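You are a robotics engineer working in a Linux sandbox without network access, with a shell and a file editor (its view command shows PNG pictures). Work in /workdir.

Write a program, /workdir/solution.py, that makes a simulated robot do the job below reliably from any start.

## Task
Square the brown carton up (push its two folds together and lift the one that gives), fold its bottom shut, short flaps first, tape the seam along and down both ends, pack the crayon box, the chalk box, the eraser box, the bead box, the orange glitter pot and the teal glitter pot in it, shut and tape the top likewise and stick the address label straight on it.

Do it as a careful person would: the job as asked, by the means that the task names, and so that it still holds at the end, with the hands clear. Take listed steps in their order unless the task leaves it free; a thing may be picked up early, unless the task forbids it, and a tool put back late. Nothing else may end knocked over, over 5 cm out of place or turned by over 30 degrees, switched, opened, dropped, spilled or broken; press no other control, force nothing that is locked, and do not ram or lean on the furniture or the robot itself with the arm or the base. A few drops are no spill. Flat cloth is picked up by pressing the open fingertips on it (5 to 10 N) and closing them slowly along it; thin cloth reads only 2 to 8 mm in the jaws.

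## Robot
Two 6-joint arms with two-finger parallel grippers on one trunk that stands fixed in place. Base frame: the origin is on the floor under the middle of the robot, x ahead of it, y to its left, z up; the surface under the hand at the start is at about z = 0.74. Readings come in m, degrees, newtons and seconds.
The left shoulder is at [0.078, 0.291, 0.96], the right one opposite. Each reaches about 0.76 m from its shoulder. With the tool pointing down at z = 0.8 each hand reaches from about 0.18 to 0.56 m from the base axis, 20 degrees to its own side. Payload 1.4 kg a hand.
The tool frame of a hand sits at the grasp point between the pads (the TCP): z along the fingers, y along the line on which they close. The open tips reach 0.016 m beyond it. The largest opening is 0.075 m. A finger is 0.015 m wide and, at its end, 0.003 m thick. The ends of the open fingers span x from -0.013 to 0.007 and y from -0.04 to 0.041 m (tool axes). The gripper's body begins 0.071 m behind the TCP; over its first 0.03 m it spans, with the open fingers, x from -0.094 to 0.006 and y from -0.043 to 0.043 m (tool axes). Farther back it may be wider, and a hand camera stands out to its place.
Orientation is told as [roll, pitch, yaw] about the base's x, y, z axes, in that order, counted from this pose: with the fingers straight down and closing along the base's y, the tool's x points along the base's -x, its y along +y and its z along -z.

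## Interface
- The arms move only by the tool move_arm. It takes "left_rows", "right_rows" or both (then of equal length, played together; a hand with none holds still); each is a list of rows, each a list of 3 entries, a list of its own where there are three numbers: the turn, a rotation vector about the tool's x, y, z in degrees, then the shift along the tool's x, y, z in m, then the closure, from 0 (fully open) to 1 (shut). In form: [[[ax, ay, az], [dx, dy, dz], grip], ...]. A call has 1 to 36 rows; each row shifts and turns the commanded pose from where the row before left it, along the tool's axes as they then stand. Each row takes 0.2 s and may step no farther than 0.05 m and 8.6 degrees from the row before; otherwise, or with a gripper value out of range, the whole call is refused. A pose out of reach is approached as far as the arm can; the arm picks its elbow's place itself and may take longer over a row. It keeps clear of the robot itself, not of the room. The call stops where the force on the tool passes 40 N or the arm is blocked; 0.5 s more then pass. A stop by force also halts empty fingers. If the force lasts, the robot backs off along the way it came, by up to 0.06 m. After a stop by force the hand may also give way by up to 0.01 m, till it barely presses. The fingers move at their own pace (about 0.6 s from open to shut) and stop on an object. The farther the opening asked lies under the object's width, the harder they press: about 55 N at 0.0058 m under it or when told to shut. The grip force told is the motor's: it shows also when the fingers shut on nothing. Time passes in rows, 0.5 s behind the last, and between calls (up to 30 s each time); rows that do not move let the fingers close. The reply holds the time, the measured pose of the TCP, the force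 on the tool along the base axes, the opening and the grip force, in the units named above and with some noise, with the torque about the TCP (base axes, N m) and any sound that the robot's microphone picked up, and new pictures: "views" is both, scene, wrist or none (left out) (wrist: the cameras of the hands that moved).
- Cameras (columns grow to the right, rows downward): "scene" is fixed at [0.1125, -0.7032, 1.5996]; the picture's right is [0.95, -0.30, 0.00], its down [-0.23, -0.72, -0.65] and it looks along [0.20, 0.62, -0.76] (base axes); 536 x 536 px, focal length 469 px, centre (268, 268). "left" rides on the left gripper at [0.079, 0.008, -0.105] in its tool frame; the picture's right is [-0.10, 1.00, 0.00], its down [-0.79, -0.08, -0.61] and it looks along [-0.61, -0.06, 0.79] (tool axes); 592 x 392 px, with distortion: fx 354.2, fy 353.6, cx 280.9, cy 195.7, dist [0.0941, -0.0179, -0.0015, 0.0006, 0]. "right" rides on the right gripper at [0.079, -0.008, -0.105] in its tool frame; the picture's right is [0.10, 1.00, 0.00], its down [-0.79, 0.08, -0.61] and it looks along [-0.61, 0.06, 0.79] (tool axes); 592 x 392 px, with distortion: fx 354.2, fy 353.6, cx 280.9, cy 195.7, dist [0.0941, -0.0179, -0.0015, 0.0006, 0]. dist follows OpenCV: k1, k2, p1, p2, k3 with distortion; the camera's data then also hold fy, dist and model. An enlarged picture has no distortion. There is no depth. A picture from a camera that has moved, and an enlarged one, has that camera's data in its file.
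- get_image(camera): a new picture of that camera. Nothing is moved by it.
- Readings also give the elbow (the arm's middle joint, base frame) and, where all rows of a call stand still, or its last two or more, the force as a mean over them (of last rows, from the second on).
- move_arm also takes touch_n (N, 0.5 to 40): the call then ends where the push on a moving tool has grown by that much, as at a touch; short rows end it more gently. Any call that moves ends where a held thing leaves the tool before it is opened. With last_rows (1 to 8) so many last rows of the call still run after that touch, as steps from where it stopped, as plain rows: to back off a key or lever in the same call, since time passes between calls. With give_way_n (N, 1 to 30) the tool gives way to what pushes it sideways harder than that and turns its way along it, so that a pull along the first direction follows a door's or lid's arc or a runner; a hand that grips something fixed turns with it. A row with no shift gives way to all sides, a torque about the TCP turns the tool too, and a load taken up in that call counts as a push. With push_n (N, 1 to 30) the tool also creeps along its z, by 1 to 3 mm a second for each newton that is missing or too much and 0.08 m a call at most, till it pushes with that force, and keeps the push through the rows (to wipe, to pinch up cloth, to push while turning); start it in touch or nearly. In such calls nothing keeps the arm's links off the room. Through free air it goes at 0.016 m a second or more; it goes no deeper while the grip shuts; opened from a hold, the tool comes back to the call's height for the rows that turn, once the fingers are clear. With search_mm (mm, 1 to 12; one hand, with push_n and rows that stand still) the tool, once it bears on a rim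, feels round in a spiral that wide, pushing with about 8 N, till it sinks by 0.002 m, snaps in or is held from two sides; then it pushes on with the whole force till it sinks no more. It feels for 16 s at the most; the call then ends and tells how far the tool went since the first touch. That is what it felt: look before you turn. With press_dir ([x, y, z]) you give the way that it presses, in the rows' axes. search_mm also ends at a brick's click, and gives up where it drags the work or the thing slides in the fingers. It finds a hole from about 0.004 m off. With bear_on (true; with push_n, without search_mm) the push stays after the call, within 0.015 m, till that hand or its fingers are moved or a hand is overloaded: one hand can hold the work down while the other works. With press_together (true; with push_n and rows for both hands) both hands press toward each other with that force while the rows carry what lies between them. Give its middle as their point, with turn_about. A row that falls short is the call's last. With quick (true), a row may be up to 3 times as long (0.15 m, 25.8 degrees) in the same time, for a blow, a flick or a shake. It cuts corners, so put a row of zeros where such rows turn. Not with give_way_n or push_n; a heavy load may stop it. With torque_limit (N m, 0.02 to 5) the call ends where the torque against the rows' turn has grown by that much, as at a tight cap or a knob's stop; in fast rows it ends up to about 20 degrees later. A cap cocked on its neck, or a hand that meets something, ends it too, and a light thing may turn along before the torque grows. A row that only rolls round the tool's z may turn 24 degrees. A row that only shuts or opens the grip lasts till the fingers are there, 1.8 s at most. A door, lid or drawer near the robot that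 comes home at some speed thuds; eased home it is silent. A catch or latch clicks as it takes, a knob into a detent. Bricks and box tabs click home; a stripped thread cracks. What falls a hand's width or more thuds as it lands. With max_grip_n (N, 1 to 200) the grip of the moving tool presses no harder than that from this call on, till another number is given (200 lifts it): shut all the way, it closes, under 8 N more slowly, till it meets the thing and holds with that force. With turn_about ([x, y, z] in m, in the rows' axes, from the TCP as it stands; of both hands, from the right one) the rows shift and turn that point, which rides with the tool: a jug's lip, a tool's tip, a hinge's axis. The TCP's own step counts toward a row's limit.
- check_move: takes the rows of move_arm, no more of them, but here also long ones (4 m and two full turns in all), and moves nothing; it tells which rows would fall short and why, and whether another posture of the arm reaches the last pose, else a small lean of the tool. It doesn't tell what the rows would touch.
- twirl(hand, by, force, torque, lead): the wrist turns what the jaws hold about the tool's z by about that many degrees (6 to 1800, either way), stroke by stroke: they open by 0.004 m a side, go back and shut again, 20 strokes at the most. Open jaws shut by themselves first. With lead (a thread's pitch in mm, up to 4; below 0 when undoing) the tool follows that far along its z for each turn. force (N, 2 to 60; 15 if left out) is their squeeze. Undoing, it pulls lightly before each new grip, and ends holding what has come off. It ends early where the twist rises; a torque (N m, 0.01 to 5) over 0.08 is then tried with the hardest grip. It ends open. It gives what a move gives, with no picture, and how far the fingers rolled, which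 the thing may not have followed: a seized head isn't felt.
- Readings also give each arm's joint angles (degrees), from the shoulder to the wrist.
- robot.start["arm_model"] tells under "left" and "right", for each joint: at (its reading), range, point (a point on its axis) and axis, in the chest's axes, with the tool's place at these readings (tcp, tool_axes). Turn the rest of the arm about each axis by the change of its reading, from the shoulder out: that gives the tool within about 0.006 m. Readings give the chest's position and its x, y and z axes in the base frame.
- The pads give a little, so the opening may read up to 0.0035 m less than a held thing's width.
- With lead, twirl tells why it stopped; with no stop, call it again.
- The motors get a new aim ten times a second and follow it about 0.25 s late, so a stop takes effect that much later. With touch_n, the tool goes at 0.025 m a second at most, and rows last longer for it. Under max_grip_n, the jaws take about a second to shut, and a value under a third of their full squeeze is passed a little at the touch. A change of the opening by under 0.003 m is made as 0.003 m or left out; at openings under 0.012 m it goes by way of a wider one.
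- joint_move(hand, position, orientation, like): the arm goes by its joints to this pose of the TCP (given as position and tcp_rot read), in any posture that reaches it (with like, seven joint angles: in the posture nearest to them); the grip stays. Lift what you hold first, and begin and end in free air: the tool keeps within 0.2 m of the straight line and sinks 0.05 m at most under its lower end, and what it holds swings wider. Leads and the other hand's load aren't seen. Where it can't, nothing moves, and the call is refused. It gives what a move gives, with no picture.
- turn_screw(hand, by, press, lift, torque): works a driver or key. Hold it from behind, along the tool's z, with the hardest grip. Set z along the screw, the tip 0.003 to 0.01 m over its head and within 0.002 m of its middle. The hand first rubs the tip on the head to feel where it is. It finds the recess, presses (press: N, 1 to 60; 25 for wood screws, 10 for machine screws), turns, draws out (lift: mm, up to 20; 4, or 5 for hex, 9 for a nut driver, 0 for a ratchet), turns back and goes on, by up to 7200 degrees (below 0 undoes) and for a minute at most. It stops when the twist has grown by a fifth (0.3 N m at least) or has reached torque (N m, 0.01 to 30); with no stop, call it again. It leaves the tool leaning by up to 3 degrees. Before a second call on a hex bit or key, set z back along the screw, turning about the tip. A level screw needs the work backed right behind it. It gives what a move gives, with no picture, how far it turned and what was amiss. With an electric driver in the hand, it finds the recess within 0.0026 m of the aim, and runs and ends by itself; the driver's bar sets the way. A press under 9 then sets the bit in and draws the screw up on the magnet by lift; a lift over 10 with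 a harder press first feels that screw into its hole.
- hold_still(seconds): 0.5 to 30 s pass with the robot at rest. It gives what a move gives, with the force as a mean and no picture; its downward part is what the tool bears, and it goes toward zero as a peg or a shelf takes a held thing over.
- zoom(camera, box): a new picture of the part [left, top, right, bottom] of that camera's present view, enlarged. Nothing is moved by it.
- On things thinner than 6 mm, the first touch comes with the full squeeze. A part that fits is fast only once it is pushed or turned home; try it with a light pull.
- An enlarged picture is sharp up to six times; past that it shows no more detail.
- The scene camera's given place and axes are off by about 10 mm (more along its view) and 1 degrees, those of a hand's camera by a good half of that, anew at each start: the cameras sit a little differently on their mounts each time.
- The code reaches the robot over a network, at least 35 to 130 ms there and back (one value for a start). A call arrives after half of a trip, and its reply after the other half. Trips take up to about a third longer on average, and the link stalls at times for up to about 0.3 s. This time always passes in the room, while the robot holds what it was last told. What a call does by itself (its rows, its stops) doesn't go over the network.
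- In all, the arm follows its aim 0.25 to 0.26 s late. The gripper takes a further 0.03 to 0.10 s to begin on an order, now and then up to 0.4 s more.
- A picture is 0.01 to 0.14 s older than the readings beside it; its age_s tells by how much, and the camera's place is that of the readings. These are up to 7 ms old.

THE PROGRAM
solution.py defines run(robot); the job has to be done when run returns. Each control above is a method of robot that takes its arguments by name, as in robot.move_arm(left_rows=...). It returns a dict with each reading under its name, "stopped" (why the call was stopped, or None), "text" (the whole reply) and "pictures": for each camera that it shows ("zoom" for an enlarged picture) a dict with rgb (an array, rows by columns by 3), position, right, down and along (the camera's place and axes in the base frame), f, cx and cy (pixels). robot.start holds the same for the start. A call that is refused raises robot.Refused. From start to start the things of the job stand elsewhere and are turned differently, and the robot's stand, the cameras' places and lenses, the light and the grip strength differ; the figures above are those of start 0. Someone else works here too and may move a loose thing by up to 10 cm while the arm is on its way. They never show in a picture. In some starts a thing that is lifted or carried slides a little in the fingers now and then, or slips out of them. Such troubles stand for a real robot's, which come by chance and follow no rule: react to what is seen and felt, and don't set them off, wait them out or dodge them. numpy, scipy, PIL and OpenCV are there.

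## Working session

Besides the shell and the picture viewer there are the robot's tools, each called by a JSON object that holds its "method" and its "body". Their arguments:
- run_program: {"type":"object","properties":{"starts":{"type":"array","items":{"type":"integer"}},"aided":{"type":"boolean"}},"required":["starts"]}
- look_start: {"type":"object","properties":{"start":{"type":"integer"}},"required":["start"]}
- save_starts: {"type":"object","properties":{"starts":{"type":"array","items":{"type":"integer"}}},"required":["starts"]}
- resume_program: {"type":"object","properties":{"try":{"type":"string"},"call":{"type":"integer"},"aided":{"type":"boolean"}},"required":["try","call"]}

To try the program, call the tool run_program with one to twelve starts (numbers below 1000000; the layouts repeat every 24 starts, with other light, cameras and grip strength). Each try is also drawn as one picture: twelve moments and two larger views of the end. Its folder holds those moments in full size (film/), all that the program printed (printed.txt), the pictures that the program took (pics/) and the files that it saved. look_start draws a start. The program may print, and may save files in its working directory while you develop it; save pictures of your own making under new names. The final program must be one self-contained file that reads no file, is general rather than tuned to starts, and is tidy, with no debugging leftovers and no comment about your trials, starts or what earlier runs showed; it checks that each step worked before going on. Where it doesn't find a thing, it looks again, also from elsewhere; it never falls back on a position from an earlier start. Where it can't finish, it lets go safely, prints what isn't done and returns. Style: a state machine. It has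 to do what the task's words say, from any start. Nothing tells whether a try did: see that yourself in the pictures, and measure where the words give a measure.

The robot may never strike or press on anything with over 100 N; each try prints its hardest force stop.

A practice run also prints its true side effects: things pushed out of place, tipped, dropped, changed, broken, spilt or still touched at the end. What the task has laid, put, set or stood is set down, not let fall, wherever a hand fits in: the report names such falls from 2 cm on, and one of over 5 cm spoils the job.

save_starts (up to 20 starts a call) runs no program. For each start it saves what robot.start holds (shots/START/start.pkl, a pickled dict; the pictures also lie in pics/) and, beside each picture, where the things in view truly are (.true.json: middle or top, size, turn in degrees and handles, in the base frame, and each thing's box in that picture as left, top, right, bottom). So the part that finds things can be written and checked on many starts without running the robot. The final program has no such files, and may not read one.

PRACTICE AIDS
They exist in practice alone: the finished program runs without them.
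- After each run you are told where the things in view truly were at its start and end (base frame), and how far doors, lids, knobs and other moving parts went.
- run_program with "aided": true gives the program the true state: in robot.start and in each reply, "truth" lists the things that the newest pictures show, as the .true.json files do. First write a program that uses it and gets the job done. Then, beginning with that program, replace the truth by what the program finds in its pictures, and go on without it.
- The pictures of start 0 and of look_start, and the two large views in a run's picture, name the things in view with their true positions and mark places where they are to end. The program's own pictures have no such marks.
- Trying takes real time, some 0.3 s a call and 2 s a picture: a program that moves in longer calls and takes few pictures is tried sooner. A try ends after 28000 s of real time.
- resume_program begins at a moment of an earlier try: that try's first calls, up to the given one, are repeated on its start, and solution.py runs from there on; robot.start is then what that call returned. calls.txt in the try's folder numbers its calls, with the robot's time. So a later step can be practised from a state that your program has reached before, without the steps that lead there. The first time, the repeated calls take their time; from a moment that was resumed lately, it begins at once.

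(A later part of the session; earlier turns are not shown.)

```bash
cd /workdir && cat dev/devlib.py dev/y1.py dev/y5.py dev/b.sh dev/strip.py dev/off.py dev/data.py; ls runs | tail -20; ls runs/147_start135 | head -50
```

```text
# ======== development harness
import base64, pickle, time, traceback, zlib, inspect
np.set_printoptions(precision=3, suppress=True, linewidth=220)
LOG = open('log.txt', 'w')
TROUBLES = []
def log(*a):
    if a and isinstance(a[0], str) and a[0] == 'TROUBLE':
        TROUBLES.append(a); arms('trouble'); snap('trouble', None if 'carton' in SPY.job.body.things else vec(.45, 0, .8), .35)
    print(*a, file=LOG, flush=True)
def where(e):
    return '@' + '>'.join('%s:%d' % (f.name, f.lineno) for f in traceback.extract_tb(e.__traceback__)[1:]) if isinstance(e, Trouble) else traceback.format_exc()
RESUME = None
class Spy:
    def __init__(self, robot, calls=0):
        self._r = robot; self.start = robot.start; self.Refused = robot.Refused; self.calls = calls; self.truth = {}; self.clock = robot.start.get('clock', 0); self.job = None; self.verbose = False; self.last = robot.start
        self.note(robot.start)
    def note(self, r):
        self.clock = r.get('clock', self.clock)
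        for t in r.get('truth') or []:
            self.truth[t['name']] = dict(t, call=self.calls)
        if 'left_position' in r: self.last = r
    def __getattr__(self, name):
        f = getattr(self._r, name)
        def call(**k):
            r = f(**k); self.calls += 1; self.note(r)
            extra = [l for l in r['text'].split('\n') if name not in ('zoom', 'get_image') and not l.startswith(('left_', 'right_', 'chest', 'clock', 'left joints allow', 'right joints allow', 'truth', 'stops so far'))]
            if r['stopped'] or extra: log('  #%d t%.0f %s !!' % (self.calls, self.clock, name), r['stopped'] or '', ' ; '.join(extra)[:300])
            return r
        return call
SPY = None
def arms(tag='', hands=HANDS):
    b = SPY.job.body
    log('#%d t%.0f %s' % (SPY.calls, SPY.clock, tag), ' | '.join('%s %s e%s r%s f%s w%.0f F%.0f L%s' % (h[0], ints(1000 * b.arms[h].tip), ints(1000 * (b.arms[h].tip - b.arms[h].aimed @ TIP)), ints(rotvec(b.arms[h].pose.R @ b.arms[h].aimed.R.T)), ints(b.arms[h].felt), 1000*b.arms[h].width, norm(SPY.last[h+'_wrist_force']), ints(10*b.arms[h].lead[1:4])) for h in hands))
def ints(v):
    return '(' + ','.join('%d' % round(x) for x in v) + ')'
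def carton_truth():
    s = ''; T = SPY.truth
    for n, t in sorted(T.items(), key=lambda kv: kv[0].split()[::-1]):
        if n.startswith('brown carton') and 'now' in t and t['call'] >= SPY.calls - 1:
            w = n.split()[2:]; k = w[1][0]
            if k == 'w' or abs(t['now']) > 4: s += ' %s%s:%.0f' % (dict(back='K', front='F', left='L', right='R')[w[0]], k, t['now'])
    b = T.get('brown carton inside')
    return s + (' in %s %s' % (ints(1000 * vec(*b['top'])), b.get('yaw')) if b and b['call'] >= SPY.calls - 1 else '')
def keep(c, tag='', parts=(), points=()):
    im = np.clip(c.rgb, 0, 255).astype(np.uint8)[..., ::-1].copy()
    for part in parts: cv2.polylines(im, [cv2.convexHull(np.rint(16 * np.clip(c.project(part), -2000, 3000)).astype(np.int32))], True, (255, 0, 255), 1, cv2.LINE_AA, 4)
    cv2.imwrite('s%04d_%s.jpg' % (SPY.calls, str(tag).replace(' ', '_')), im, [1, 88])
def dump(cam, tag, **more):
    d = dict(rgb=cv2.imencode('.jpg', np.clip(cam.rgb, 0, 255).astype(np.uint8), [1, 96])[1], p=cam.pose.p, R=cam.pose.R, f=cam.f, c=cam.c, dist=cam.dist, call=SPY.calls, truth=SPY.truth,
             q={h: (a.q, a.errors, a.width) for h, a in SPY.job.body.arms.items()}, **{k: pack(v) for k, v in more.items()})
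    pickle.dump(d, open('d%04d_%s.pkl' % (SPY.calls, str(tag).replace(' ', '_')), 'wb'))
def true_place(name):
    t = SPY.truth.get({'gun': 'red tape gun', 'feeder': 'address label', 'card': 'leaflet'}.get(name, name))
    if not t or 'yaw' not in t: return None, ''
    P = level(*t['centre'][:2], TABLE, t['yaw'] + (90 if name in ('feeder', 'card') else 0))
    return (P @ level(-.0965, 0, 0, 0) if name == 'card' else P), ('' if t['call'] >= SPY.calls - 2 else ' old') + (' tilt %s' % t['tilt'] if t.get('tilt', 0) > 5 and name != 'card' else '')
def seen(name, fit, cameras, guess=None, doubt=None):
    if name == 'flat':
        return log('   #%d flat' % SPY.calls, ints(1000 * fit.p[:2]), round(fit.yaw, 1))
    q = 'o%.2f c%.2f s%.2f' % fit[1:]; F = fit.found
    if name == 'carton':
        log('   #%d carton' % SPY.calls, *(() if F is None else (ints(1000 * F.pose.p), round(F.pose.yaw), 'th%.0f' % F.corner, ints(F.upper))), q, '|', carton_truth())
        for k, c in enumerate(cameras): keep(c, SPY.job.state + str(k), [] if F is None else panel_corners(F)); dump(c, SPY.job.state + str(k), guess=guess, doubt={a: b for a, b in doubt.items() if a != 'board'}, found=F)
        return
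    if name == 'label':
        for c in cameras: keep(c, 'label_fit', [] if F is None else [brick((*-LABEL / 2, 0), (*LABEL / 2, 0), F)]); dump(c, 'label_fit', place=guess, found=F)
        return log('   #%d label' % SPY.calls, *(() if F is None else (ints(1000 * guess.local(F.p)), round(wrap(F.yaw - guess.yaw), 1))), q)
    T, note = true_place(name); e = ''
    if T is not None and F is not None: e = 'err %s %d%s' % (ints(1000 * (F.p - T.p)[:2]), 0 if 'pot' in name else round(wrap(F.yaw - T.yaw, 180 if name in GOODS else 360)), note)
    log('   #%d %s' % (SPY.calls, name), *(() if F is None else (ints(1000 * F.p[:2]), round(F.yaw))), q, e)
    if SPY.job.state not in ('survey', 'find_carton') or name == 'card':
        for k, c in enumerate(cameras):
            keep(c, '%s%d' % (name, k), [] if F is None else [p for l in layers_at(LOOKS[name], F) for p in l]); dump(c, '%s%d' % (name, k), found=F)
def snap(tag='', at=None, size=.26):
    job = SPY.job; C = job.body.things.get('carton')
    c = job.body.look(C.pose.p + .03 * Z if at is None else at, size); log('   #%d %s' % (SPY.calls, tag), true_pose(), carton_truth()); keep(c, tag); return c
def true_pose():
    F = true_frame(None)
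    return '' if F is None else 'T%s %d%s' % (ints(1000 * F.p), round(wrap(heading(F.R[:, 1]) - 90, 180)), '' if abs(F.R[2, 2]) > .998 else ' tilt%d' % round(np.degrees(np.arccos(abs(F.R[2, 2])))))
SNAPS = False
def dbg(t):
    if not SNAPS: return arms(t)
    b = SPY.job.body; C = b.things.get('carton'); c = b.look(C.pose.p + .03 * Z, .26); keep(c, t); F = true_frame(None)
    if F is not None and abs(F.R[2, 2]) > .9: G = level(*F.p, wrap(heading(F.R[:, 1]) - 90 + 38, 180) - 38)
    else: G = BASE
    log('#%d %s' % (SPY.calls, t), ' | '.join('%s %s e%s r%.0f f%s w%.0f' % (h[0], ints(1000 * G.local(a.tip)), ints(1000 * (a.tip - a.aimed @ TIP) @ G.R), norm(rotvec(a.pose.R @ a.aimed.R.T)), ints(a.felt @ G.R), 1000 * a.width) for h, a in b.arms.items() if norm(a.aimed.p - b.parks[h].p) > .03), true_pose(), carton_truth())
def fitlog(tag, guess, **doubt):
    c = SPY.job.body.look(guess.pose.p + .03 * Z, .26); f = locate_carton([c], guess, **{**dict(spread=.015, turn=8, shear=10, bend=(8, 15, 8, 8)), **doubt}); F = f.found
    log('   #%d %s' % (SPY.calls, tag), ints(1000 * F.pose.p), round(F.pose.yaw), 'th%.0f' % F.corner, ints(F.upper), 'o%.2f c%.2f s%.2f' % f[1:], '|', carton_truth()); keep(c, tag, panel_corners(F)); return F
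def tape_views(job, C):
    body = job.body; dump(body.look(C.pose.p + .04 * Z, .15), 'tape_top', carton=C)
    for h, x in (('left', -1), ('right', 1)):
        c = body.view(h, C.pose @ vec(x * .11, 0, .02), .22, C.pose.R @ vec(x, 0, .5)); keep(c, 'tape_' + h); dump(c, 'tape_' + h, carton=C); body.park(h)
def inside_view(job):
    C = job.carton
    for n in GOODS:
        t = SPY.truth.get(n)
        if t and PACK[n] not in job.todo and t['call'] >= SPY.calls - 1: log('      ', n, ints(1000 * C.pose.local(t['centre'])), round(wrap(t['yaw'] - C.pose.yaw, 180)), t.get('tilt'))
    if not set(PACK.values()) & set(job.todo):
        c = job.body.view('left', C.pose.p, .3); keep(c, 'inside'); dump(c, 'inside', carton=C)
def label_view(job, A, tag):
    F = A.label if tag == 'taken' else A.place if tag == 'laid' else label_place(job.carton)
    c = job.body.look(F.p, .15); keep(c, 'label_' + tag); dump(c, 'label_' + tag, place=F, hold=A.hold); t = SPY.truth.get('address label')
    if t and t['call'] == SPY.calls: log('    label', tag, ints(1000 * F.local(vec(*t['centre']))), 'yaw %.1f' % wrap(t['yaw'] + 90 - F.yaw, 180), 'tilt', t['tilt'])
def pack(o):
    if isinstance(o, tuple) and hasattr(o, '_fields'): return ('__nt__', type(o).__name__, [pack(v) for v in o])
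    if isinstance(o, dict): return {k: pack(v) for k, v in o.items()}
    if isinstance(o, list): return [pack(v) for v in o]
    if isinstance(o, tuple): return ('__t__', [pack(v) for v in o])
    if hasattr(o, '__dict__') and type(o).__name__ in globals(): return ('__o__', type(o).__name__, pack({k: v for k, v in o.__dict__.items() if k not in ('robot', 'left', 'right') and not (k == 'body' and type(o).__name__ != 'Job')}))
    return o
def checkpoint():
    job = SPY.job; job.body.scene.rgb = np.zeros(job.body.scene.rgb.shape, np.uint8)
    open('ck_%04d_%s.pkl' % (SPY.calls, job.state), 'wb').write(zlib.compress(pickle.dumps((SPY.calls, pack(job), SPY.truth))))
    log('== %s #%d t%.0f wall %.0f' % (job.state, SPY.calls, SPY.clock, time.time() - T0))
def unpack_state(o):
    if isinstance(o, dict): return {k: unpack_state(v) for k, v in o.items()}
    if isinstance(o, list): return [unpack_state(v) for v in o]
    if isinstance(o, tuple):
        if o[0] == '__nt__': return globals()[o[1]](*unpack_state(o[2]))
        if o[0] == '__t__': return tuple(unpack_state(o[1]))
        x = object.__new__(globals()[o[1]]); x.__dict__.update(unpack_state(o[2])); return x
    return o
def begin(robot):
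    global SPY, T0
    T0 = time.time()
    if RESUME:
        import os; clock = robot.start.get('clock')
        if clock is None: log('no clock', os.getcwd(), list(robot.start), robot.start['text'][:200]); m = re.search(r'clock: ([\d.]+)', robot.start['text']); clock = float(m.group(1)) if m else 0
        calls, packed, truth = pickle.loads(zlib.decompress(base64.b64decode(RESUME[min(RESUME, key=lambda t: abs(t - clock))])))
        SPY = Spy(robot, calls); job = unpack_state(packed); body = job.eyes.body = job.body; body.robot = SPY; body.heard = ''; SPY.truth = {**truth, **SPY.truth}
        body.left, body.right = body.arms['left'], body.arms['right']; job.visits = Counter(job.visits)
        for a in body.arms.values(): a.astray = getattr(a, 'astray', False)
        if not hasattr(body, 'parks'): body.parks = {h: body.parking(h) for h in HANDS}
        if not hasattr(job, 'labelling'): job.labelling = None
        if job.labelling: job.labelling.body = body
        for n, pl in job.eyes.places.items():
            if n == 'feeder': body.things[n] = outline_of(n, pl)
        if 'left_position' in robot.start: body.read(robot.start)
    else:
        SPY = Spy(robot); job = Job(SPY)
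    SPY.job = job
    return job
def drive(job, until=(), troubles=2):
    n0 = len(TROUBLES)
    seq = Counter()
    while job.state and job.state not in until and len(TROUBLES) - n0 <= troubles:
        key = (job.state, len(job.todo)); seq[key] += 1
        if seq[key] > dict(make_room=9, place_flat=6, turn=7, pack=8, crease=6, centre=7, stand_up=6).get(job.state, 4): print('loop', key); break
        checkpoint(); job.step()
    checkpoint()
def run(robot):
    job = begin(robot)
    try:
        experiment(job, job.body)
    except Exception:
        log(traceback.format_exc()); print('failed:', traceback.format_exc()[-120:])
    log('end #%d t%.0f wall %.0f' % (SPY.calls, SPY.clock, time.time() - T0), job.todo); print('state', job.state, 'todo', len(job.todo))
def true_frame(guess):
    """The carton's true frame (z toward the bottom flaps) from the newest picture's truth."""
    T = {n[13:]: t for n, t in SPY.truth.items() if n.startswith('brown carton') and t['call'] == SPY.calls and 'centre' in t}
    walls = {'front': (-SHORT / 2 * Y, Y, .0465), 'back': (SHORT / 2 * Y, -Y, .0465), 'left': (-LONG / 2 * X, X, .0425), 'right': (LONG / 2 * X, -X, .0425)}
    a, b = [], []
    for n, t in T.items():
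        w = n.split() or ['front', 'wall']; c, inw, h = walls[w[0]]
        if w[1] != 'wall': c = c + (-1 if w[1] == 'top' else 1) * Z * (h + .0375 * cos(t['now'])) + inw * .0375 * sin(t['now'])
        a.append(c); b.append(t['centre'])
    if len(a) < 3: return None
    a, b = np.array(a), np.array(b); R, _ = Rotation.align_vectors(b - b.mean(0), a - a.mean(0)); R = R.as_matrix()
    return Pose(b.mean(0) - R @ a.mean(0), R)
SNAPS = True
def experiment(job, body):
    drive(job, (), 4)
SNAPS = True
def experiment(job, body):
    if job.state == 'centre' and near(job.carton.pose, job.work.pose, .018, 5.5): job.step()
    drive(job, {'centre': ('fold', 'pack', 'tape', 'lean'), 'fold': ('tape',), 'make_room': ('place_flat',), 'turn': ('centre',), 'tape': ('turn', 'label')}.get(job.state, ()), 2)
#!/bin/bash
# usage: dev/b.sh experiment.py [RUNDIR/CALL ...] ; builds solution.py with the dev harness and these checkpoints (chosen by the clock)
cd /workdir; cat src/*.py > tmp/lib.py; cat src/*.py dev/devlib.py "$1" > solution.py; shift
echo "RESUME = {}" >> solution.py
for c in "$@"; do d=runs/${c%/*}; n=${c#*/}; f=$(ls -t $d/ck_$(printf %04d $n)_* | tail -1); t=$(awk -v n=$n '$1==n{print $2}' $d/calls.txt)
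echo "RESUME[$t] = '$(base64 -w0 $f)'" >> solution.py; echo "resume: $f at $t"; done
python3 -m py_compile solution.py
"""python3 dev/strip.py [out] : src/*.py without the development calls"""
import ast, glob, sys, re
DEBUG = {'log', 'dbg', 'arms', 'seen', 'keep', 'dump', 'inside_view', 'label_view', 'snap'}
text = ''.join(open(f).read() for f in sorted(glob.glob('/workdir/src/*.py')))
def is_debug(s):
    if isinstance(s, ast.If): return not s.orelse and all(map(is_debug, s.body))
    if not isinstance(s, ast.Expr): return False
    v = s.value.elt if isinstance(s.value, ast.ListComp) else s.value
    return isinstance(v, ast.Call) and isinstance(v.func, ast.Name) and v.func.id in DEBUG
spans = []
def walk(n):
    for c in ast.iter_child_nodes(n):
        if isinstance(c, ast.stmt) and is_debug(c): spans.append((c.lineno - 1, c.col_offset, c.end_lineno - 1, c.end_col_offset))
        else: walk(c)
walk(ast.parse(text))
lines = text.split('\n')
for a, i, b, j in sorted(spans, reverse=True):
    before, after = lines[a][:i], lines[b][j:]
    if before.strip(): lines[a:b + 1] = [before.rstrip().rstrip(';') + after]
    elif after.strip(): lines[a:b + 1] = [before + after.lstrip('; ')]
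    else: del lines[a:b + 1]
out = '\n'.join(lines)
ast.parse(out)
for w in ('traceback', 'ints(', 'robot.calls', 'log(', 'dbg', '; '):
    for k, l in enumerate(out.split('\n')):
        if w in l and not (w == 'log(' and 'np.log' in l) and not (w == 'ints(' and 'joints(' in l or 'points(' in l) and not (w == '; ' and not re.search(r'\); \w', l)): print('LEFT', k + 1, l.strip()[:120])
open(sys.argv[1] if len(sys.argv) > 1 else '/workdir/solution.py', 'w').write(out)
print(len(lines), 'lines; longest', max(map(len, lines)))
import sys,json,glob,pickle; sys.path.insert(0,'/workdir/tmp')
from lib import *
np.set_printoptions(precision=3, suppress=True, linewidth=200)
class FakeRobot:
    def __init__(s,n=12): s.start=pickle.load(open('/workdir/shots/%d/start.pkl'%n,'rb'))
def fake_body():
    b=Body(FakeRobot())
    for h,a in b.arms.items(): a.q=a.aim=a.angles(b.parks[h])
    return b
def truth(n):
    T={}
    for f in sorted(glob.glob('/workdir/shots/%d/pics/*.true.json'%n)):
        j=json.load(open(f))
        for t in (j['things'] if isinstance(j,dict) else j): T[t['name']]=t
    return T
def log(*a): print(*a)
def ints(v): return '(' + ','.join('%d' % round(x) for x in v) + ')'
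import lib; lib.log=log
def why(b,h,poses,obstacles=(),width=None):
    out=[]
    for P in poses:
        q=b.arms[h].angles(P); m,r=b.arms[h].balls(q[None],width); s='j%s:%.0f'%(ints(q),room_in_joints(q))
        if len(obstacles):
            d=np.array([distance_to(o,m[0])-r for o in obstacles]); k=np.unravel_index(d.argmin(),d.shape); s+=' o%d b%d %.0f'%(k[0],k[1],1000*d.min())
        out.append(s)
    print('   ',' | '.join(out))
lib.ints=ints; lib.dbg=lib.arms=lambda *a,**k: None
EDGE={0:.18,1:.25,2:.20,3:.26,4:.33,5:.31,6:.30,7:.29,8:.27,9:.26,10:.27,11:.34,12:.24,13:.20,14:.30,15:.31,16:.22,17:.38,18:.31,19:.19,20:.30,21:.30,22:.2,23:.21}
def work_spot_of(n):
    x=float(np.clip(.47,EDGE[n]+.125,max(EDGE[n]+.30,.45))); return x,-.05-.5*max(x-.47,0),-38
def flat_truth(T):
    if 'brown carton' in T: t=T['brown carton']; return level(*t['centre'][:2],TABLE,t['yaw'])@level(.0732,0,0,0)
    t=T['brown carton back wall']; return level(*t['centre'][:2],TABLE,heading(t['axis'])+90)@level(-.0765,0,0,0)
import zlib
def _unpack(o):
    if isinstance(o, dict): return {k: _unpack(v) for k, v in o.items()}
    if isinstance(o, list): return [_unpack(v) for v in o]
    if isinstance(o, tuple):
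        if o[0] == '__nt__': return getattr(lib,o[1])(*_unpack(o[2]))
        if o[0] == '__t__': return tuple(_unpack(o[1]))
        x = object.__new__(getattr(lib,o[1])); x.__dict__.update(_unpack(o[2])); return x
    return o
def load_job(path):
    calls, packed, truth = pickle.loads(zlib.decompress(open(glob.glob('/workdir/runs/'+path+'*')[0],'rb').read()))
    job=_unpack(packed); b=job.eyes.body=job.body; b.left,b.right=b.arms['left'],b.arms['right']; b.parks={h:b.parking(h) for h in HANDS}; return job
from off import *
import zlib
def load(f):
    raw=open(f,'rb').read()
    try: d=pickle.loads(raw)
    except Exception: d=pickle.loads(zlib.decompress(raw))
    c=object.__new__(Camera); c.rgb=cv2.imdecode(np.frombuffer(d['rgb'],np.uint8),1).astype(np.float32)
    c.pose=Pose(d['p'],d['R']); c.f=d['f']; c.c=d['c']; c.dist=d['dist']
    c.clear=np.ones(c.rgb.shape[:2],np.uint8)
    for h,(q,e,w) in d.get('q',{}).items():
        a=BODY.arms[h]; a.errors=e; m,r=a.balls(q[None],w); c.hide(m[0],r)
    return c,d
BODY=fake_body()
def save(name,ims,cols,scale=1.0):
    h=max(i.shape[0] for i in ims); w=max(i.shape[1] for i in ims); rows=(len(ims)+cols-1)//cols
    M=np.zeros((rows*h,cols*w,3),np.uint8)
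    for k,i in enumerate(ims): M[k//cols*h:k//cols*h+i.shape[0],k%cols*w:k%cols*w+i.shape[1]]=np.clip(i,0,255)
    if scale!=1: M=cv2.resize(M,None,fx=scale,fy=scale,interpolation=cv2.INTER_AREA)
    cv2.imwrite('/workdir/tmp/'+name,M[...,::-1])
def aimed(c,p,r,n=160):
    R=axes(p-c.pose.p,x=c.pose.R[:,0]); u=(np.arange(n)-n/2+.5)/(n/2)*r/norm(p-c.pose.p)
    rays=np.stack([*np.meshgrid(u,u),np.ones((n,n))],-1); px=c.project(c.pose.p+rays@R.T)
    return c.sample(px),c.shows(px).mean()
def scene_set(n,run='090'):
    """calibrated scene pictures of a dumped start, and its truth"""
    f='/workdir/tmp/set%d.pkl'%n
    L={g.split('/')[-1][6:-4]:load(g) for g in sorted(glob.glob('/workdir/runs/%s_start%d/d*.pkl'%(run,n)))}
    T=truth(n); T.update(L['full'][1]['truth']); flat=flat_truth(T)
    cams={k:c for k,(c,d) in L.items()}; c=cams['z45_5']; e=aligned_on_flat(c,flat) or aligned_on_flat(c,flat,70)
    err=lambda x: BASE.turned(from_rotvec(x[3:6]),c.pose.p).shifted(.01*x[:3])
    fl=lambda x: flat@level(0,0,0,.3*x[6])
    x=np.zeros(7) if e is None else least_squares(lambda x: np.r_[np.arcsinh(.5*edge_misfit(c.placed(err(x)@c.pose),e,fl(x)))/2.5,x],np.zeros(7)).x
    return {k:v.placed(err(x)@v.pose) for k,v in cams.items()},T,x
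def true_place(T,name):
    key={'gun':'red tape gun','feeder':'address label','card':'leaflet'}.get(name,name)
    if key not in T: return None
    t=T[key]; P=level(*t['centre'][:2],TABLE,t['yaw']+(90 if name in('feeder','card') else 0))
    return P@level(-.0965,0,0,0) if name=='card' else P
def err(P,Q,period):
    if Q is None or P is None: return '?'
    d=1000*Q.local(P.p); return '%d,%d,%d'%(round(d[0]),round(d[1]),round(wrap(P.yaw-Q.yaw,period)) if period else 0)
def draw(im,c,parts,col=(255,0,0)):
    for part in parts: cv2.polylines(im,[cv2.convexHull(np.rint(16*c.project(part)).astype(np.int32))],True,col,1,cv2.LINE_AA,4)
def mosaic(cams):
    f=cams['full']; m=f.placed(f.pose); m.f=2*f.f; m.c=2*f.c+.5; m.rgb=cv2.resize(f.rgb,None,fx=2,fy=2,interpolation=cv2.INTER_CUBIC).clip(0,255); m.clear=cv2.resize(f.clear,None,fx=2,fy=2)
    px=np.stack(np.meshgrid(np.arange(1072.),np.arange(1072.)),-1); pts=m.pose.p+m.rays(px)
    for k,c in cams.items():
        if k!='full': q=c.project(pts); ok=c.shows(q); m.rgb[ok]=c.sample(q)[ok]
    return m
def only_table(c,H):
    m=np.zeros(c.clear.shape,np.uint8); cv2.fillConvexPoly(m,np.rint(c.project(np.c_[H,np.full(len(H),TABLE)])).astype(np.int32),1); c=c.placed(c.pose); c.clear=c.clear&m; return c
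140_start90
140_start92
140_start94
140_start95
143_start12
144_start82
145_start90
146_start76
147_start118
147_start135
147_start73
147_start76
147_start79
147_start83
147_start87
147_start89
147_start90
147_start92
147_start95
147_start98
calls.txt
ck_0000_find_carton.pkl
ck_0014_calibrate.pkl
ck_0089_survey.pkl
ck_0098_shift_gun.pkl
ck_0147_shift_gun.pkl
ck_0180_shift_gun.pkl
ck_0213_shift_gun.pkl
ck_0244_shift_gun.pkl
ck_0277_shift_gun.pkl
d0014_card0.pkl
d0093_card0.pkl
d0103_gun0.pkl
d0119_gun0.pkl
d0124_gun0.pkl
d0128_gun0.pkl
d0132_gun0.pkl
d0136_gun0.pkl
d0140_gun0.pkl
d0144_gun0.pkl
d0152_gun0.pkl
d0157_gun0.pkl
d0161_gun0.pkl
d0165_gun0.pkl
d0169_gun0.pkl
d0173_gun0.pkl
d0177_gun0.pkl
d0185_gun0.pkl
d0190_gun0.pkl
d0194_gun0.pkl
d0198_gun0.pkl
d0202_gun0.pkl
d0206_gun0.pkl
d0210_gun0.pkl
d0216_gun0.pkl
d0221_gun0.pkl
d0225_gun0.pkl
d0229_gun0.pkl
d0233_gun0.pkl
d0237_gun0.pkl
d0241_gun0.pkl
d0249_gun0.pkl
d0254_gun0.pkl
d0258_gun0.pkl
d0262_gun0.pkl
d0266_gun0.pkl
d0270_gun0.pkl
d0274_gun0.pkl
film
film.png
```

```bash
cd /workdir && ls runs/147_start135/pics | head -40; sed -n 1,16p runs/147_start135/calls.txt | cut -c1-150; sed -n 88,100p runs/147_start135/calls.txt | cut -c1-150; ls runs/147_start135/film; cat src/a_head.py
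```

```text
000_left.json
000_left.png
000_right.json
000_right.png
000_scene.json
000_scene.png
007_zoom.json
007_zoom.png
008_zoom.json
008_zoom.png
009_zoom.json
009_zoom.png
010_zoom.json
010_zoom.png
011_zoom.json
011_zoom.png
012_zoom.json
012_zoom.png
013_zoom.json
013_zoom.png
014_zoom.json
014_zoom.png
016_zoom.json
016_zoom.png
020_left.json
020_left.png
023_left.json
023_left.png
027_left.json
027_left.png
030_left.json
030_left.png
034_left.json
034_left.png
037_left.json
037_left.png
041_left.json
041_left.png
044_left.json
044_left.png
1 0.8 s move_arm
2 1.6 s joint_move
3 4.8 s move_arm
4 5.5 s joint_move
5 9.7 s move_arm
6 9.8 s zoom
7 9.9 s zoom
8 9.9 s zoom
9 10.0 s zoom
10 10.3 s zoom
11 10.4 s zoom
12 10.5 s zoom
13 10.6 s zoom
14 10.7 s zoom
15 15.8 s move_arm
16 16.9 s hold_still
88 115.0 s zoom
89 115.2 s zoom
90 119.6 s zoom
91 119.7 s zoom
92 119.7 s zoom
93 119.8 s zoom
94 127.5 s move_arm
95 128.6 s hold_still
96 128.7 s get_image
97 133.9 s move_arm
98 134.4 s zoom
99 140.2 s move_arm
100 141.2 s move_arm
00_0s.png
01_22s.png
02_45s.png
03_76s.png
04_101s.png
05_134s.png
06_167s.png
07_217s.png
08_273s.png
09_345s.png
10_410s.png
11_500s.png
"""Erect, tape, pack, close and label a carton with two soft arms.

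The job is a state machine (class Job). The arms first calibrate themselves on the flat carton.
Lengths are in metres, angles in degrees, places in the robot's base frame.
"""
import re
from collections import Counter, namedtuple
from contextlib import suppress

import cv2
import numpy as np
from scipy import ndimage
from scipy.optimize import least_squares
from scipy.spatial.transform import Rotation, Slerp

X, Y, Z = np.eye(3)
HANDS = ("left", "right")
SIDE = {"left": 1.0, "right": -1.0}
TABLE = 0.74


class Trouble(Exception):
    """A step did not work and could not be put right."""


# ---------------------------------------------------------------- geometry

def vec(*numbers):
    return np.array(numbers, float)


def norm(v):
    return float(np.linalg.norm(v))


def unit(v):
    return np.asarray(v, float) / (np.linalg.norm(v, axis=-1, keepdims=True) + 1e-12)


def dot(a, b):
    return (a * b).sum(-1)


def sin(degrees):
    return np.sin(np.radians(degrees))


def cos(degrees):
    return np.cos(np.radians(degrees))


def angle_of(x, y):
    return np.degrees(np.arctan2(y, x))


def heading(v):
    return float(angle_of(v[0], v[1]))


def wrap(angle, period=360.0):
    return (angle + period / 2) % period - period / 2


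def rot(axis, degrees):
    x, y, z = unit(axis)
    cross = np.array([[0, -z, y], [z, 0, -x], [-y, x, 0]])
    return np.eye(3) + sin(degrees) * cross + (1 - cos(degrees)) * cross @ cross


def rotvec(R):
    return np.degrees(Rotation.from_matrix(R).as_rotvec())


def from_rotvec(v):
    return rot(v, norm(v))


def axes(z, x=None, y=None):
    """Right-handed axes from the z axis and a hint for one of the others."""
    z = unit(z)
    y = unit(np.cross(z, x)) if x is not None else unit(np.asarray(y, float) - np.dot(y, z) * z)
    return np.column_stack([np.cross(y, z), y, z])


class Pose(namedtuple("Pose", "p R")):
    """A place and a turn. `a @ b` chains poses, `a @ points` maps points out of the frame."""

    def __matmul__(self, other):
        if isinstance(other, Pose):
            return Pose(self.p + self.R @ other.p, self.R @ other.R)
        return self.p + np.asarray(other, float) @ self.R.T

    def inverse(self):
        return Pose(-self.R.T @ self.p, self.R.T)

    def local(self, points):
        return (np.asarray(points, float) - self.p) @ self.R

    def shifted(self, by):
        return Pose(self.p + by, self.R)

    def turned(self, R, about):
        return Pose(about + R @ (self.p - about), R @ self.R)

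    def toward(self, other, part):
        turn = from_rotvec(part * rotvec(self.R.T @ other.R))
        return Pose(self.p + part * (other.p - self.p), self.R @ turn)

    @property
    def yaw(self):
        return heading(self.R[:, 0])


def stack(poses):
    return Pose(np.array([pose.p for pose in poses]), np.array([pose.R for pose in poses]))


def level(x, y, z, yaw):
    return Pose(vec(x, y, z), rot(Z, yaw))


Block = namedtuple("Block", "pose half")


def block(frame, low, high):
    """The box between two corners of a frame."""
    low, high = np.asarray(low, float), np.asarray(high, float)
    return Block(Pose(frame @ ((low + high) / 2), frame.R), np.abs(high - low) / 2)


def moved(box, frame):
    return Block(frame @ box.pose, box.half)


def distance_to(box, points):
    beyond = np.abs(box.pose.local(points)) - box.half
    return np.linalg.norm(np.maximum(beyond, 0), axis=-1) + np.minimum(beyond.max(-1), 0)


def corners_of(box):
    return box.pose @ (vec(*[(x, y, z) for x in (-1, 1) for y in (-1, 1) for z in (-1, 1)]) * box.half)


def gap(box, others):
    """The least distance between the corners of one box and the others, or theirs and it."""
    return min(distance_to(a, corners_of(b)).min() for other in others for a, b in ((box, other), (other, box)))


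def near(frame, other, distance, turn):
    return norm((frame.p - other.p)[:2]) < distance and abs(wrap(frame.yaw - other.yaw)) < turn


def inside(corners, points):
    """How far points lie inside a convex outline."""
    sides = unit(np.roll(corners, -1, 0) - corners)
    return dot(points[..., None, :2] - corners, sides[:, ::-1] * vec(-1, 1)).min(-1)


BASE = level(0, 0, 0, 0)
```

```bash
cd /workdir && cat > tmp/t1.py <<'E'
import sys; sys.path.insert(0,'/workdir/dev')
from off import *
import os
from PIL import Image
for run in sorted(glob.glob('/workdir/runs/147_start*')):
    fs=sorted(glob.glob(run+'/pics/*_zoom.png'))
    full=np.array(Image.open(run+'/pics/000_scene.png').convert('RGB'),np.float32)
    out=[]
    for f in fs[:4]:
        z=np.array(Image.open(f).convert('RGB'),np.float32); out.append(z)
    M=np.vstack([np.hstack(out[:2]),np.hstack(out[2:])]); M=cv2.resize(M,full.shape[1::-1],interpolation=cv2.INTER_AREA)
    r=[]
    h,w=full.shape[:2]
    for a in (0,1):
        for b in (0,1):
            s=(slice(a*h//2,(a+1)*h//2),slice(b*w//2,(b+1)*w//2))
            r.append(np.median((M[s]+1)/(full[s]+1),(0,1)).round(2))
    print(os.path.basename(run),out[0].shape,*r)
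E
cat src/*.py > tmp/lib.py; python3 tmp/t1.py
```

```text
147_start118 (536, 536, 3) [1.03 1.03 1.03] [1.01 1.01 1.01] [1.05 1.05 1.05] [0.99 1.   1.  ]
147_start135 (536, 536, 3) [0.93 0.93 0.93] [0.96 0.97 0.96] [0.95 0.95 0.95] [0.96 0.96 0.96]
147_start73 (536, 536, 3) [0.9  0.9  0.89] [0.88 0.89 0.88] [0.89 0.89 0.88] [0.91 0.91 0.91]
147_start76 (536, 536, 3) [1.07 1.08 1.08] [1.01 1.02 1.02] [1.03 1.03 1.03] [1.04 1.04 1.04]
147_start79 (536, 536, 3) [0.89 0.88 0.88] [0.91 0.91 0.9 ] [0.95 0.96 0.96] [0.99 0.99 0.99]
147_start83 (536, 536, 3) [0.92 0.92 0.92] [0.93 0.93 0.92] [0.96 0.97 0.96] [0.97 0.97 0.97]
147_start87 (536, 536, 3) [0.99 0.99 0.99] [1.02 1.02 1.02] [0.99 0.99 0.99] [0.79 0.8  0.78]
147_start89 (536, 536, 3) [0.88 0.89 0.88] [0.99 0.99 0.98] [0.91 0.93 0.92] [0.92 0.93 0.93]
147_start90 (536, 536, 3) [0.9  0.9  0.89] [0.97 0.98 0.97] [1. 1. 1.] [1.01 1.01 1.01]
147_start92 (536, 536, 3) [0.98 0.98 0.98] [0.97 0.97 0.97] [0.96 0.97 0.96] [0.97 0.97 0.97]
147_start95 (536, 536, 3) [0.91 0.92 0.91] [0.89 0.9  0.89] [0.96 0.96 0.95] [0.93 0.93 0.93]
147_start98 (536, 536, 3) [0.9  0.9  0.89] [0.97 0.98 0.97] [0.94 0.94 0.94] [0.93 0.94 0.93]
```

```bash
cd /workdir && cp -r src tmp/src_147b 2>/dev/null; cat dev/ed.py; cat > tmp/e1.py <<'E'
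exec(open('dev/ed.py').read())
sub('c_cam', '''TABLE_GREEN = vec(115, 150, 122)
''', '''TABLE_GREEN = vec(115, 150, 122)
TABLE_MIDDLE = vec((.39, -.45), (.72, -.45), (.72, .5), (.39, .5))
''')
between('c_cam', '    def confine(self, corners):', '    def colours(self, points):', '''    def within(self, corners):
        """Which pixels look into an outline on the table."""
        rows, columns = self.clear.shape
        pixels = np.stack(np.meshgrid(np.arange(1.5, columns, 4), np.arange(1.5, rows, 4)), -1)
        within = (inside(corners, self.at_height(pixels, TABLE)) > 0) & (self.rays(pixels)[..., 2] < 0)
        return cv2.resize(within.astype(np.uint8), (columns, rows), interpolation=cv2.INTER_NEAREST) > 0

    def confine(self, corners):
        """Mark what lies beyond an outline on the table as unseen."""
        self.clear &= self.within(corners)
        return self

''')
between('c_cam', 'def colour_gains(rgb, before=None):', 'def grid(', '''def colour_gains(camera, corners, before=None):
    """The gains that give the table its usual green within an outline. Those from before stay where too little of it shows."""
    table = coloured(camera.rgb, (98, 178), (.13, .4), (70, 999)) & camera.within(corners)
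    if table.mean() < (.01 if before is None else .08):
        return before
    gains = TABLE_GREEN / np.median(camera.rgb[table], 0)
    return gains if before is None or table.mean() > .35 or np.ptp(np.log(gains / before)) < .12 else before


''')
sub('d_body', '''        self.gains = {name: colour_gains(Camera(picture).rgb) for name, picture in robot.start["pictures"].items()}
''', '''        self.table = TABLE_MIDDLE
        self.gains = {name: colour_gains(Camera(picture), self.table) for name, picture in robot.start["pictures"].items()}
''')
sub('d_body', '''        self.gains[name] = colour_gains(camera.rgb, self.gains[name])
        if self.gains[name] is not None:
            camera.rgb = camera.rgb * self.gains[name].astype(np.float32)
        camera.pose = self.scene_error @ camera.pose if name == "scene" else self.arms[name].pose @ self.eye(name)
''', '''        camera.pose = self.scene_error @ camera.pose if name == "scene" else self.arms[name].pose @ self.eye(name)
        self.gains[name] = colour_gains(camera, self.table, self.gains[name])
        if self.gains[name] is not None:
            camera.rgb = camera.rgb * self.gains[name].astype(np.float32)
''')
sub('g7_see', '''np.median(colours[green], 0))''', '''np.median(colours[green & (inside(TABLE_MIDDLE, points) > 0)], 0))''')
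sub('g7_see', '''        self.body, self.places, self.table = body, {}, None
''', '''        self.body, self.places = body, {}
''')
sub('g7_see', 'return inside(self.table, points)', 'return inside(self.body.table, points)')
sub('g7_see', '''        if self.table is None:
            self.table = table_top(camera)
        yield camera.confine(self.table)''', '''        if body.table is TABLE_MIDDLE:
            body.table = table_top(camera)
        yield camera.confine(body.table)''')
sub('g7_see', 'yield camera.confine(self.table)', 'yield camera.confine(body.table)')
sub('h_job', '        eyes.table = None\n', '        body.table = TABLE_MIDDLE\n')
sub('g7_see', 'if is_sure(fit, .4):', 'if is_sure(fit, .25 if name == "card" else .4):')
E
python3 tmp/e1.py; cat src/*.py > tmp/lib.py; cat runs/147_start135/pics/007_zoom.json | head -30; ls shots | wc -l
cat > tmp/t1.py <<'E'
import sys; sys.path.insert(0,'/workdir/dev')
from off import *
import os
from PIL import Image
def cam(f):
    j=json.load(open(f[:-4]+'.json')); j['rgb']=np.array(Image.open(f).convert('RGB')); return Camera(j)
for run in sorted(glob.glob('/workdir/runs/14[07]_start*')+glob.glob('/workdir/runs/13[0-9]_start*')):
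    fs=sorted(glob.glob(run+'/pics/*_zoom.png'))
    if len(fs)<4 or not os.path.exists(run+'/ck_0000_find_carton.pkl'): continue
    n=int(run.split('start')[1]); full=cam(run+'/pics/000_scene.png'); g=colour_gains(full,TABLE_MIDDLE); gs=[g]; P=[]
    for f in fs[:4]:
        c=cam(f); g=colour_gains(c,TABLE_MIDDLE,g); c.rgb=c.rgb*g.astype(np.float32); P.append(c); gs.append(g)
    c=P[0]; c.rgb=np.vstack([np.hstack([p.rgb for p in P[:2]]),np.hstack([p.rgb for p in P[2:]])]); c.clear=np.ones(c.rgb.shape[:2],np.uint8)
    H=table_top(c)
    print(os.path.basename(run),n%24,EDGE[n%24],H[0].round(2),H[2].round(2),gs[0].round(2),[round(float(np.ptp(np.log(x/gs[0]))),2) for x in gs[1:]],[round(float((x/gs[0]).mean()),2) for x in gs[1:]], [ (None if (w:=colour_gains(cam(run+'/pics/000_%s.png'%h),TABLE_MIDDLE)) is None else w.round(2)) for h in HANDS])
E
python3 tmp/t1.py
```

```text
def sub(f,a,b,n=1):
    f='/workdir/src/'+f+'.py' if '/' not in f else f
    s=open(f).read(); assert s.count(a)>=1,(f,a); open(f,'w').write(s.replace(a,b) if n==0 else s.replace(a,b,n))
def between(f,a,b,new):
    f='/workdir/src/'+f+'.py' if '/' not in f else f
    s=open(f).read(); i=s.index(a); j=s.index(b,i) if b else len(s); open(f,'w').write(s[:i]+new+s[j:])
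{"position": [0.1923, 0.9801, 1.7395], "right": [-0.9385, -0.3452, 0.0], "down": [-0.2446, 0.6651, -0.7055], "along": [0.2435, -0.6622, -0.7087], "f": 1472.6, "cx": 536.0, "cy": 536.0, "age_s": 0.045}64
134_start48 0 0.18 [ 0.18 -0.75] [0.91 0.6 ] [1.37 1.36 1.39] [0.04, 0.01, 0.01, 0.01] [1.16, 1.06, 1.06, 1.06] [array([1.08, 1.11, 1.14]), array([1.07, 1.14, 1.21])]
134_start49 1 0.25 [ 0.25 -0.67] [0.95 0.62] [1.13 0.99 0.9 ] [0.0, 0.01, 0.01, 0.01] [1.0, 1.01, 1.01, 0.92] [array([0.98, 0.95, 0.92]), array([0.99, 0.99, 0.96])]
134_start51 3 0.26 [ 0.31 -0.6 ] [1.05 0.75] [0.97 0.99 1.03] [0.0, 0.0, 0.01, 0.01] [1.0, 1.04, 1.06, 1.06] [array([0.96, 0.93, 0.93]), array([0.88, 0.95, 1.04])]
134_start53 5 0.31 [ 0.32 -0.63] [1.02 0.72] [0.93 0.96 0.99] [0.01, 0.01, 0.02, 0.02] [1.09, 1.11, 1.08, 1.08] [array([0.93, 0.94, 0.98]), array([0.91, 0.88, 0.89])]
134_start54 6 0.3 [ 0.22 -0.67] [0.97 0.63] [1.1  1.09 1.17] [0.02, 0.01, 0.01, 0.01] [1.12, 1.06, 1.06, 1.06] [array([0.85, 0.86, 0.9 ]), array([1.19, 1.14, 1.18])]
134_start56 8 0.27 [ 0.29 -0.66] [1.02 0.68] [1.17 1.09 1.07] [0.0, 0.01, 0.01, 0.01] [1.06, 1.09, 1.09, 1.09] [array([1.  , 1.01, 1.01]), array([0.9 , 0.9 , 0.89])]
134_start57 9 0.26 [ 0.26 -0.67] [0.92 0.68] [1.05 1.06 1.13] [0.01, 0.01, 0.04, 0.04] [1.12, 1.05, 1.35, 1.35] [array([0.89, 0.89, 0.91]), array([0.93, 0.89, 0.88])]
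134_start59 11 0.34 [ 0.34 -0.76] [1.09 0.52] [1.12 1.   0.95] [0.01, 0.01, 0.01, 0.01] [1.04, 1.08, 1.03, 1.03] [array([1.04, 0.95, 0.9 ]), array([0.95, 0.91, 0.87])]
134_start61 13 0.2 [ 0.19 -0.7 ] [0.93 0.65] [0.92 0.94 0.95] [0.0, 0.01, 0.01, 0.01] [1.01, 0.91, 0.95, 0.95] [array([0.82, 0.85, 0.87]), array([0.67, 0.7 , 0.71])]
134_start65 17 0.38 [ 0.33 -0.64] [1.11 0.74] [1.11 1.03 1.03] [0.0, 0.01, 0.01, 0.01] [1.0, 1.08, 1.07, 1.07] [array([1.01, 0.96, 0.95]), array([0.97, 0.92, 0.91])]
134_start67 19 0.19 [ 0.19 -0.69] [0.93 0.59] [1.03 1.03 1.06] [0.02, 0.02, 0.02, 0.02] [1.1, 1.11, 1.11, 1.11] [array([0.82, 0.84, 0.86]), array([0.87, 0.9 , 0.92])]
134_start69 21 0.3 [ 0.33 -0.65] [1.07 0.7 ] [1.   0.92 0.87] [0.01, 0.02, 0.01, 0.01] [1.04, 1.08, 1.09, 1.09] [array([0.94, 0.88, 0.84]), array([1.11, 1.01, 0.95])]
140_start73 1 0.25 [ 0.26 -0.77] [1.01 0.6 ] [1.11 1.06 1.12] [0.01, 0.01, 0.01, 0.01] [1.08, 1.12, 1.12, 1.12] [array([1.07, 1.07, 1.12]), array([1.1 , 1.06, 1.11])]
140_start76 4 0.33 [ 0.31 -0.7 ] [1.06 0.66] [0.87 0.9  0.96] [0.0, 0.01, 0.01, 0.01] [1.0, 0.97, 0.97, 0.91] [array([0.89, 0.9 , 0.96]), array([0.94, 0.98, 1.04])]
140_start79 7 0.29 [ 0.3  -0.69] [1.04 0.69] [0.91 0.88 0.85] [0.0, 0.0, 0.01, 0.01] [1.0, 1.0, 1.05, 1.05] [array([0.97, 0.94, 0.9 ]), array([0.8 , 0.78, 0.75])]
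140_start82 10 0.27 [ 0.26 -0.74] [0.99 0.59] [1.21 1.17 1.18] [0.01, 0.01, 0.01, 0.01] [1.07, 1.05, 1.09, 1.09] [array([0.96, 0.97, 0.95]), array([1.05, 0.98, 0.98])]
140_start83 11 0.34 [ 0.36 -0.74] [1.05 0.6 ] [1.05 1.09 1.17] [0.0, 0.01, 0.01, 0.01] [1.0, 1.08, 1.03, 1.03] [array([0.86, 0.89, 0.95]), array([0.96, 0.99, 1.08])]
140_start87 15 0.31 [ 0.3  -0.71] [1.04 0.64] [0.94 0.92 0.97] [0.0, 0.01, 0.0, 0.0] [1.0, 1.06, 1.0, 1.0] [array([0.76, 0.81, 0.87]), array([0.93, 0.99, 1.06])]
140_start88 16 0.22 [ 0.2  -0.72] [0.93 0.61] [1.08 1.06 1.  ] [0.02, 0.01, 0.01, 0.01] [1.1, 1.01, 1.02, 1.02] [array([0.99, 0.99, 0.95]), array([0.93, 0.94, 0.9 ])]
140_start89 17 0.38 [ 0.36 -0.6 ] [1.03 0.7 ] [1.05 0.99 0.97] [0.0, 0.0, 0.01, 0.01] [1.07, 1.07, 1.09, 1.09] [array([1.02, 0.94, 0.88]), array([0.85, 0.8 , 0.76])]
140_start90 18 0.31 [ 0.32 -0.64] [1.07 0.72] [1.25 1.19 1.24] [0.0, 0.01, 0.01, 0.01] [1.0, 0.98, 1.02, 1.02] [array([1.11, 1.06, 1.05]), array([1.06, 1.05, 1.05])]
140_start92 20 0.3 [ 0.3  -0.62] [1.04 0.73] [0.97 0.96 1.01] [0.0, 0.0, 0.01, 0.01] [1.04, 1.0, 1.02, 1.02] [array([0.85, 0.86, 0.9 ]), array([0.96, 0.96, 0.99])]
140_start94 22 0.2 [ 0.22 -0.74] [0.96 0.61] [0.89 0.89 0.86] [0.01, 0.01, 0.01, 0.01] [1.11, 1.06, 1.06, 1.06] [array([0.9 , 0.87, 0.82]), array([1.  , 0.99, 0.93])]
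140_start95 23 0.21 [ 0.21 -0.63] [0.95 0.71] [1.06 1.08 1.16] [0.01, 0.01, 0.01, 0.01] [1.08, 1.04, 1.04, 1.04] [array([0.89, 0.9 , 0.95]), array([0.89, 0.91, 0.98])]
147_start118 22 0.2 [ 0.27 -0.64] [0.87 0.64] [0.91 0.88 0.85] [0.0, 0.01, 0.01, 0.0] [1.0, 1.02, 1.02, 0.93] [array([0.91, 0.91, 0.9 ]), array([0.82, 0.82, 0.82])]
147_start135 15 0.31 [ 0.31 -0.73] [1.05 0.62] [1.24 1.1  1.07] [0.0, 0.0, 0.0, 0.0] [1.0, 1.0, 1.05, 1.05] [array([1.16, 1.09, 1.11]), array([0.97, 0.94, 0.88])]
147_start73 1 0.25 [ 0.26 -0.77] [1.01 0.6 ] [1.11 1.06 1.12] [0.01, 0.01, 0.01, 0.01] [1.08, 1.12, 1.12, 1.12] [array([1.07, 1.07, 1.12]), array([1.1 , 1.06, 1.11])]
147_start76 4 0.33 [ 0.31 -0.7 ] [1.06 0.66] [0.87 0.9  0.96] [0.0, 0.01, 0.01, 0.01] [1.0, 0.97, 0.97, 0.91] [array([0.89, 0.9 , 0.96]), array([0.94, 0.98, 1.04])]
147_start79 7 0.29 [ 0.29 -0.69] [1.04 0.69] [0.91 0.88 0.85] [0.0, 0.0, 0.01, 0.01] [1.0, 1.0, 1.01, 1.01] [array([0.97, 0.94, 0.9 ]), array([0.8 , 0.78, 0.75])]
147_start83 11 0.34 [ 0.36 -0.74] [1.05 0.6 ] [1.05 1.09 1.17] [0.0, 0.01, 0.01, 0.01] [1.0, 1.08, 1.03, 1.03] [array([0.86, 0.89, 0.95]), array([0.96, 0.99, 1.08])]
147_start87 15 0.31 [ 0.3  -0.71] [1.04 0.64] [0.94 0.92 0.97] [0.0, 0.01, 0.01, 0.01] [1.0, 1.05, 1.0, 1.0] [array([0.76, 0.81, 0.87]), array([0.93, 0.99, 1.06])]
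147_start89 17 0.38 [ 0.36 -0.6 ] [1.03 0.7 ] [1.05 0.99 0.97] [0.01, 0.01, 0.01, 0.01] [1.06, 1.06, 1.09, 1.09] [array([1.02, 0.94, 0.88]), array([0.85, 0.8 , 0.76])]
147_start90 18 0.31 [ 0.32 -0.64] [1.07 0.72] [1.25 1.19 1.24] [0.0, 0.01, 0.01, 0.01] [1.0, 0.98, 1.02, 1.02] [array([1.11, 1.06, 1.05]), array([1.06, 1.05, 1.05])]
147_start92 20 0.3 [ 0.3  -0.62] [1.04 0.73] [0.97 0.96 1.01] [0.0, 0.0, 0.01, 0.01] [1.04, 1.0, 1.02, 1.02] [array([0.85, 0.86, 0.9 ]), array([0.96, 0.96, 0.99])]
147_start95 23 0.21 [ 0.21 -0.63] [0.95 0.71] [1.06 1.08 1.16] [0.01, 0.01, 0.01, 0.01] [1.08, 1.04, 1.04, 1.04] [array([0.89, 0.9 , 0.95]), array([0.89, 0.91, 0.98])]
147_start98 2 0.2 [ 0.19 -0.7 ] [0.94 0.71] [1.05 1.01 1.02] [0.0, 0.0, 0.0, 0.0] [1.0, 1.0, 1.04, 1.04] [array([0.94, 0.96, 0.98]), array([0.84, 0.86, 0.9 ])]
```

```bash
cd /workdir && ls runs/147_*/s*_inside.jpg runs/147_*/s*_in_*.jpg | wc -l; python3 dev/mont.py tmp/m.png 3 0.8 runs/147_*/s*_inside.jpg; grep -h "in carton" runs/147_*/log.txt | head -50 | tr '\n' ';'
```

```text
44
   in carton 0 0.0;   in carton 0 0.0;   in carton 0 0.0;   in carton 0 0.0;   in carton 17 0.76;   in carton 0 0.78;   in carton 0 0.0;   in carton 0 0.0;   in carton 0 0.0;   in carton 0 0.0;   in carton 17 0.72;   in carton 0 0.75;   in carton 0 0.0;   in carton 0 0.0;   in carton 0 0.0;   in carton 0 0.0;   in carton 18 0.71;   in carton 0 0.62;   in carton 0 0.0;   in carton 0 0.0;   in carton 0 0.0;   in carton 0 0.01;   in carton 16 0.72;   in carton 0 0.8;   in carton 0 0.0;   in carton 0 0.0;   in carton 0 0.0;   in carton 0 0.0;   in carton 17 0.75;   in carton 0 0.67;   in carton 0 0.0;   in carton 0 0.0;   in carton 0 0.0;   in carton 0 0.0;   in carton 0 0.0;   in carton 0 0.01;   in carton 19 0.67;   in carton 0 0.74;
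```

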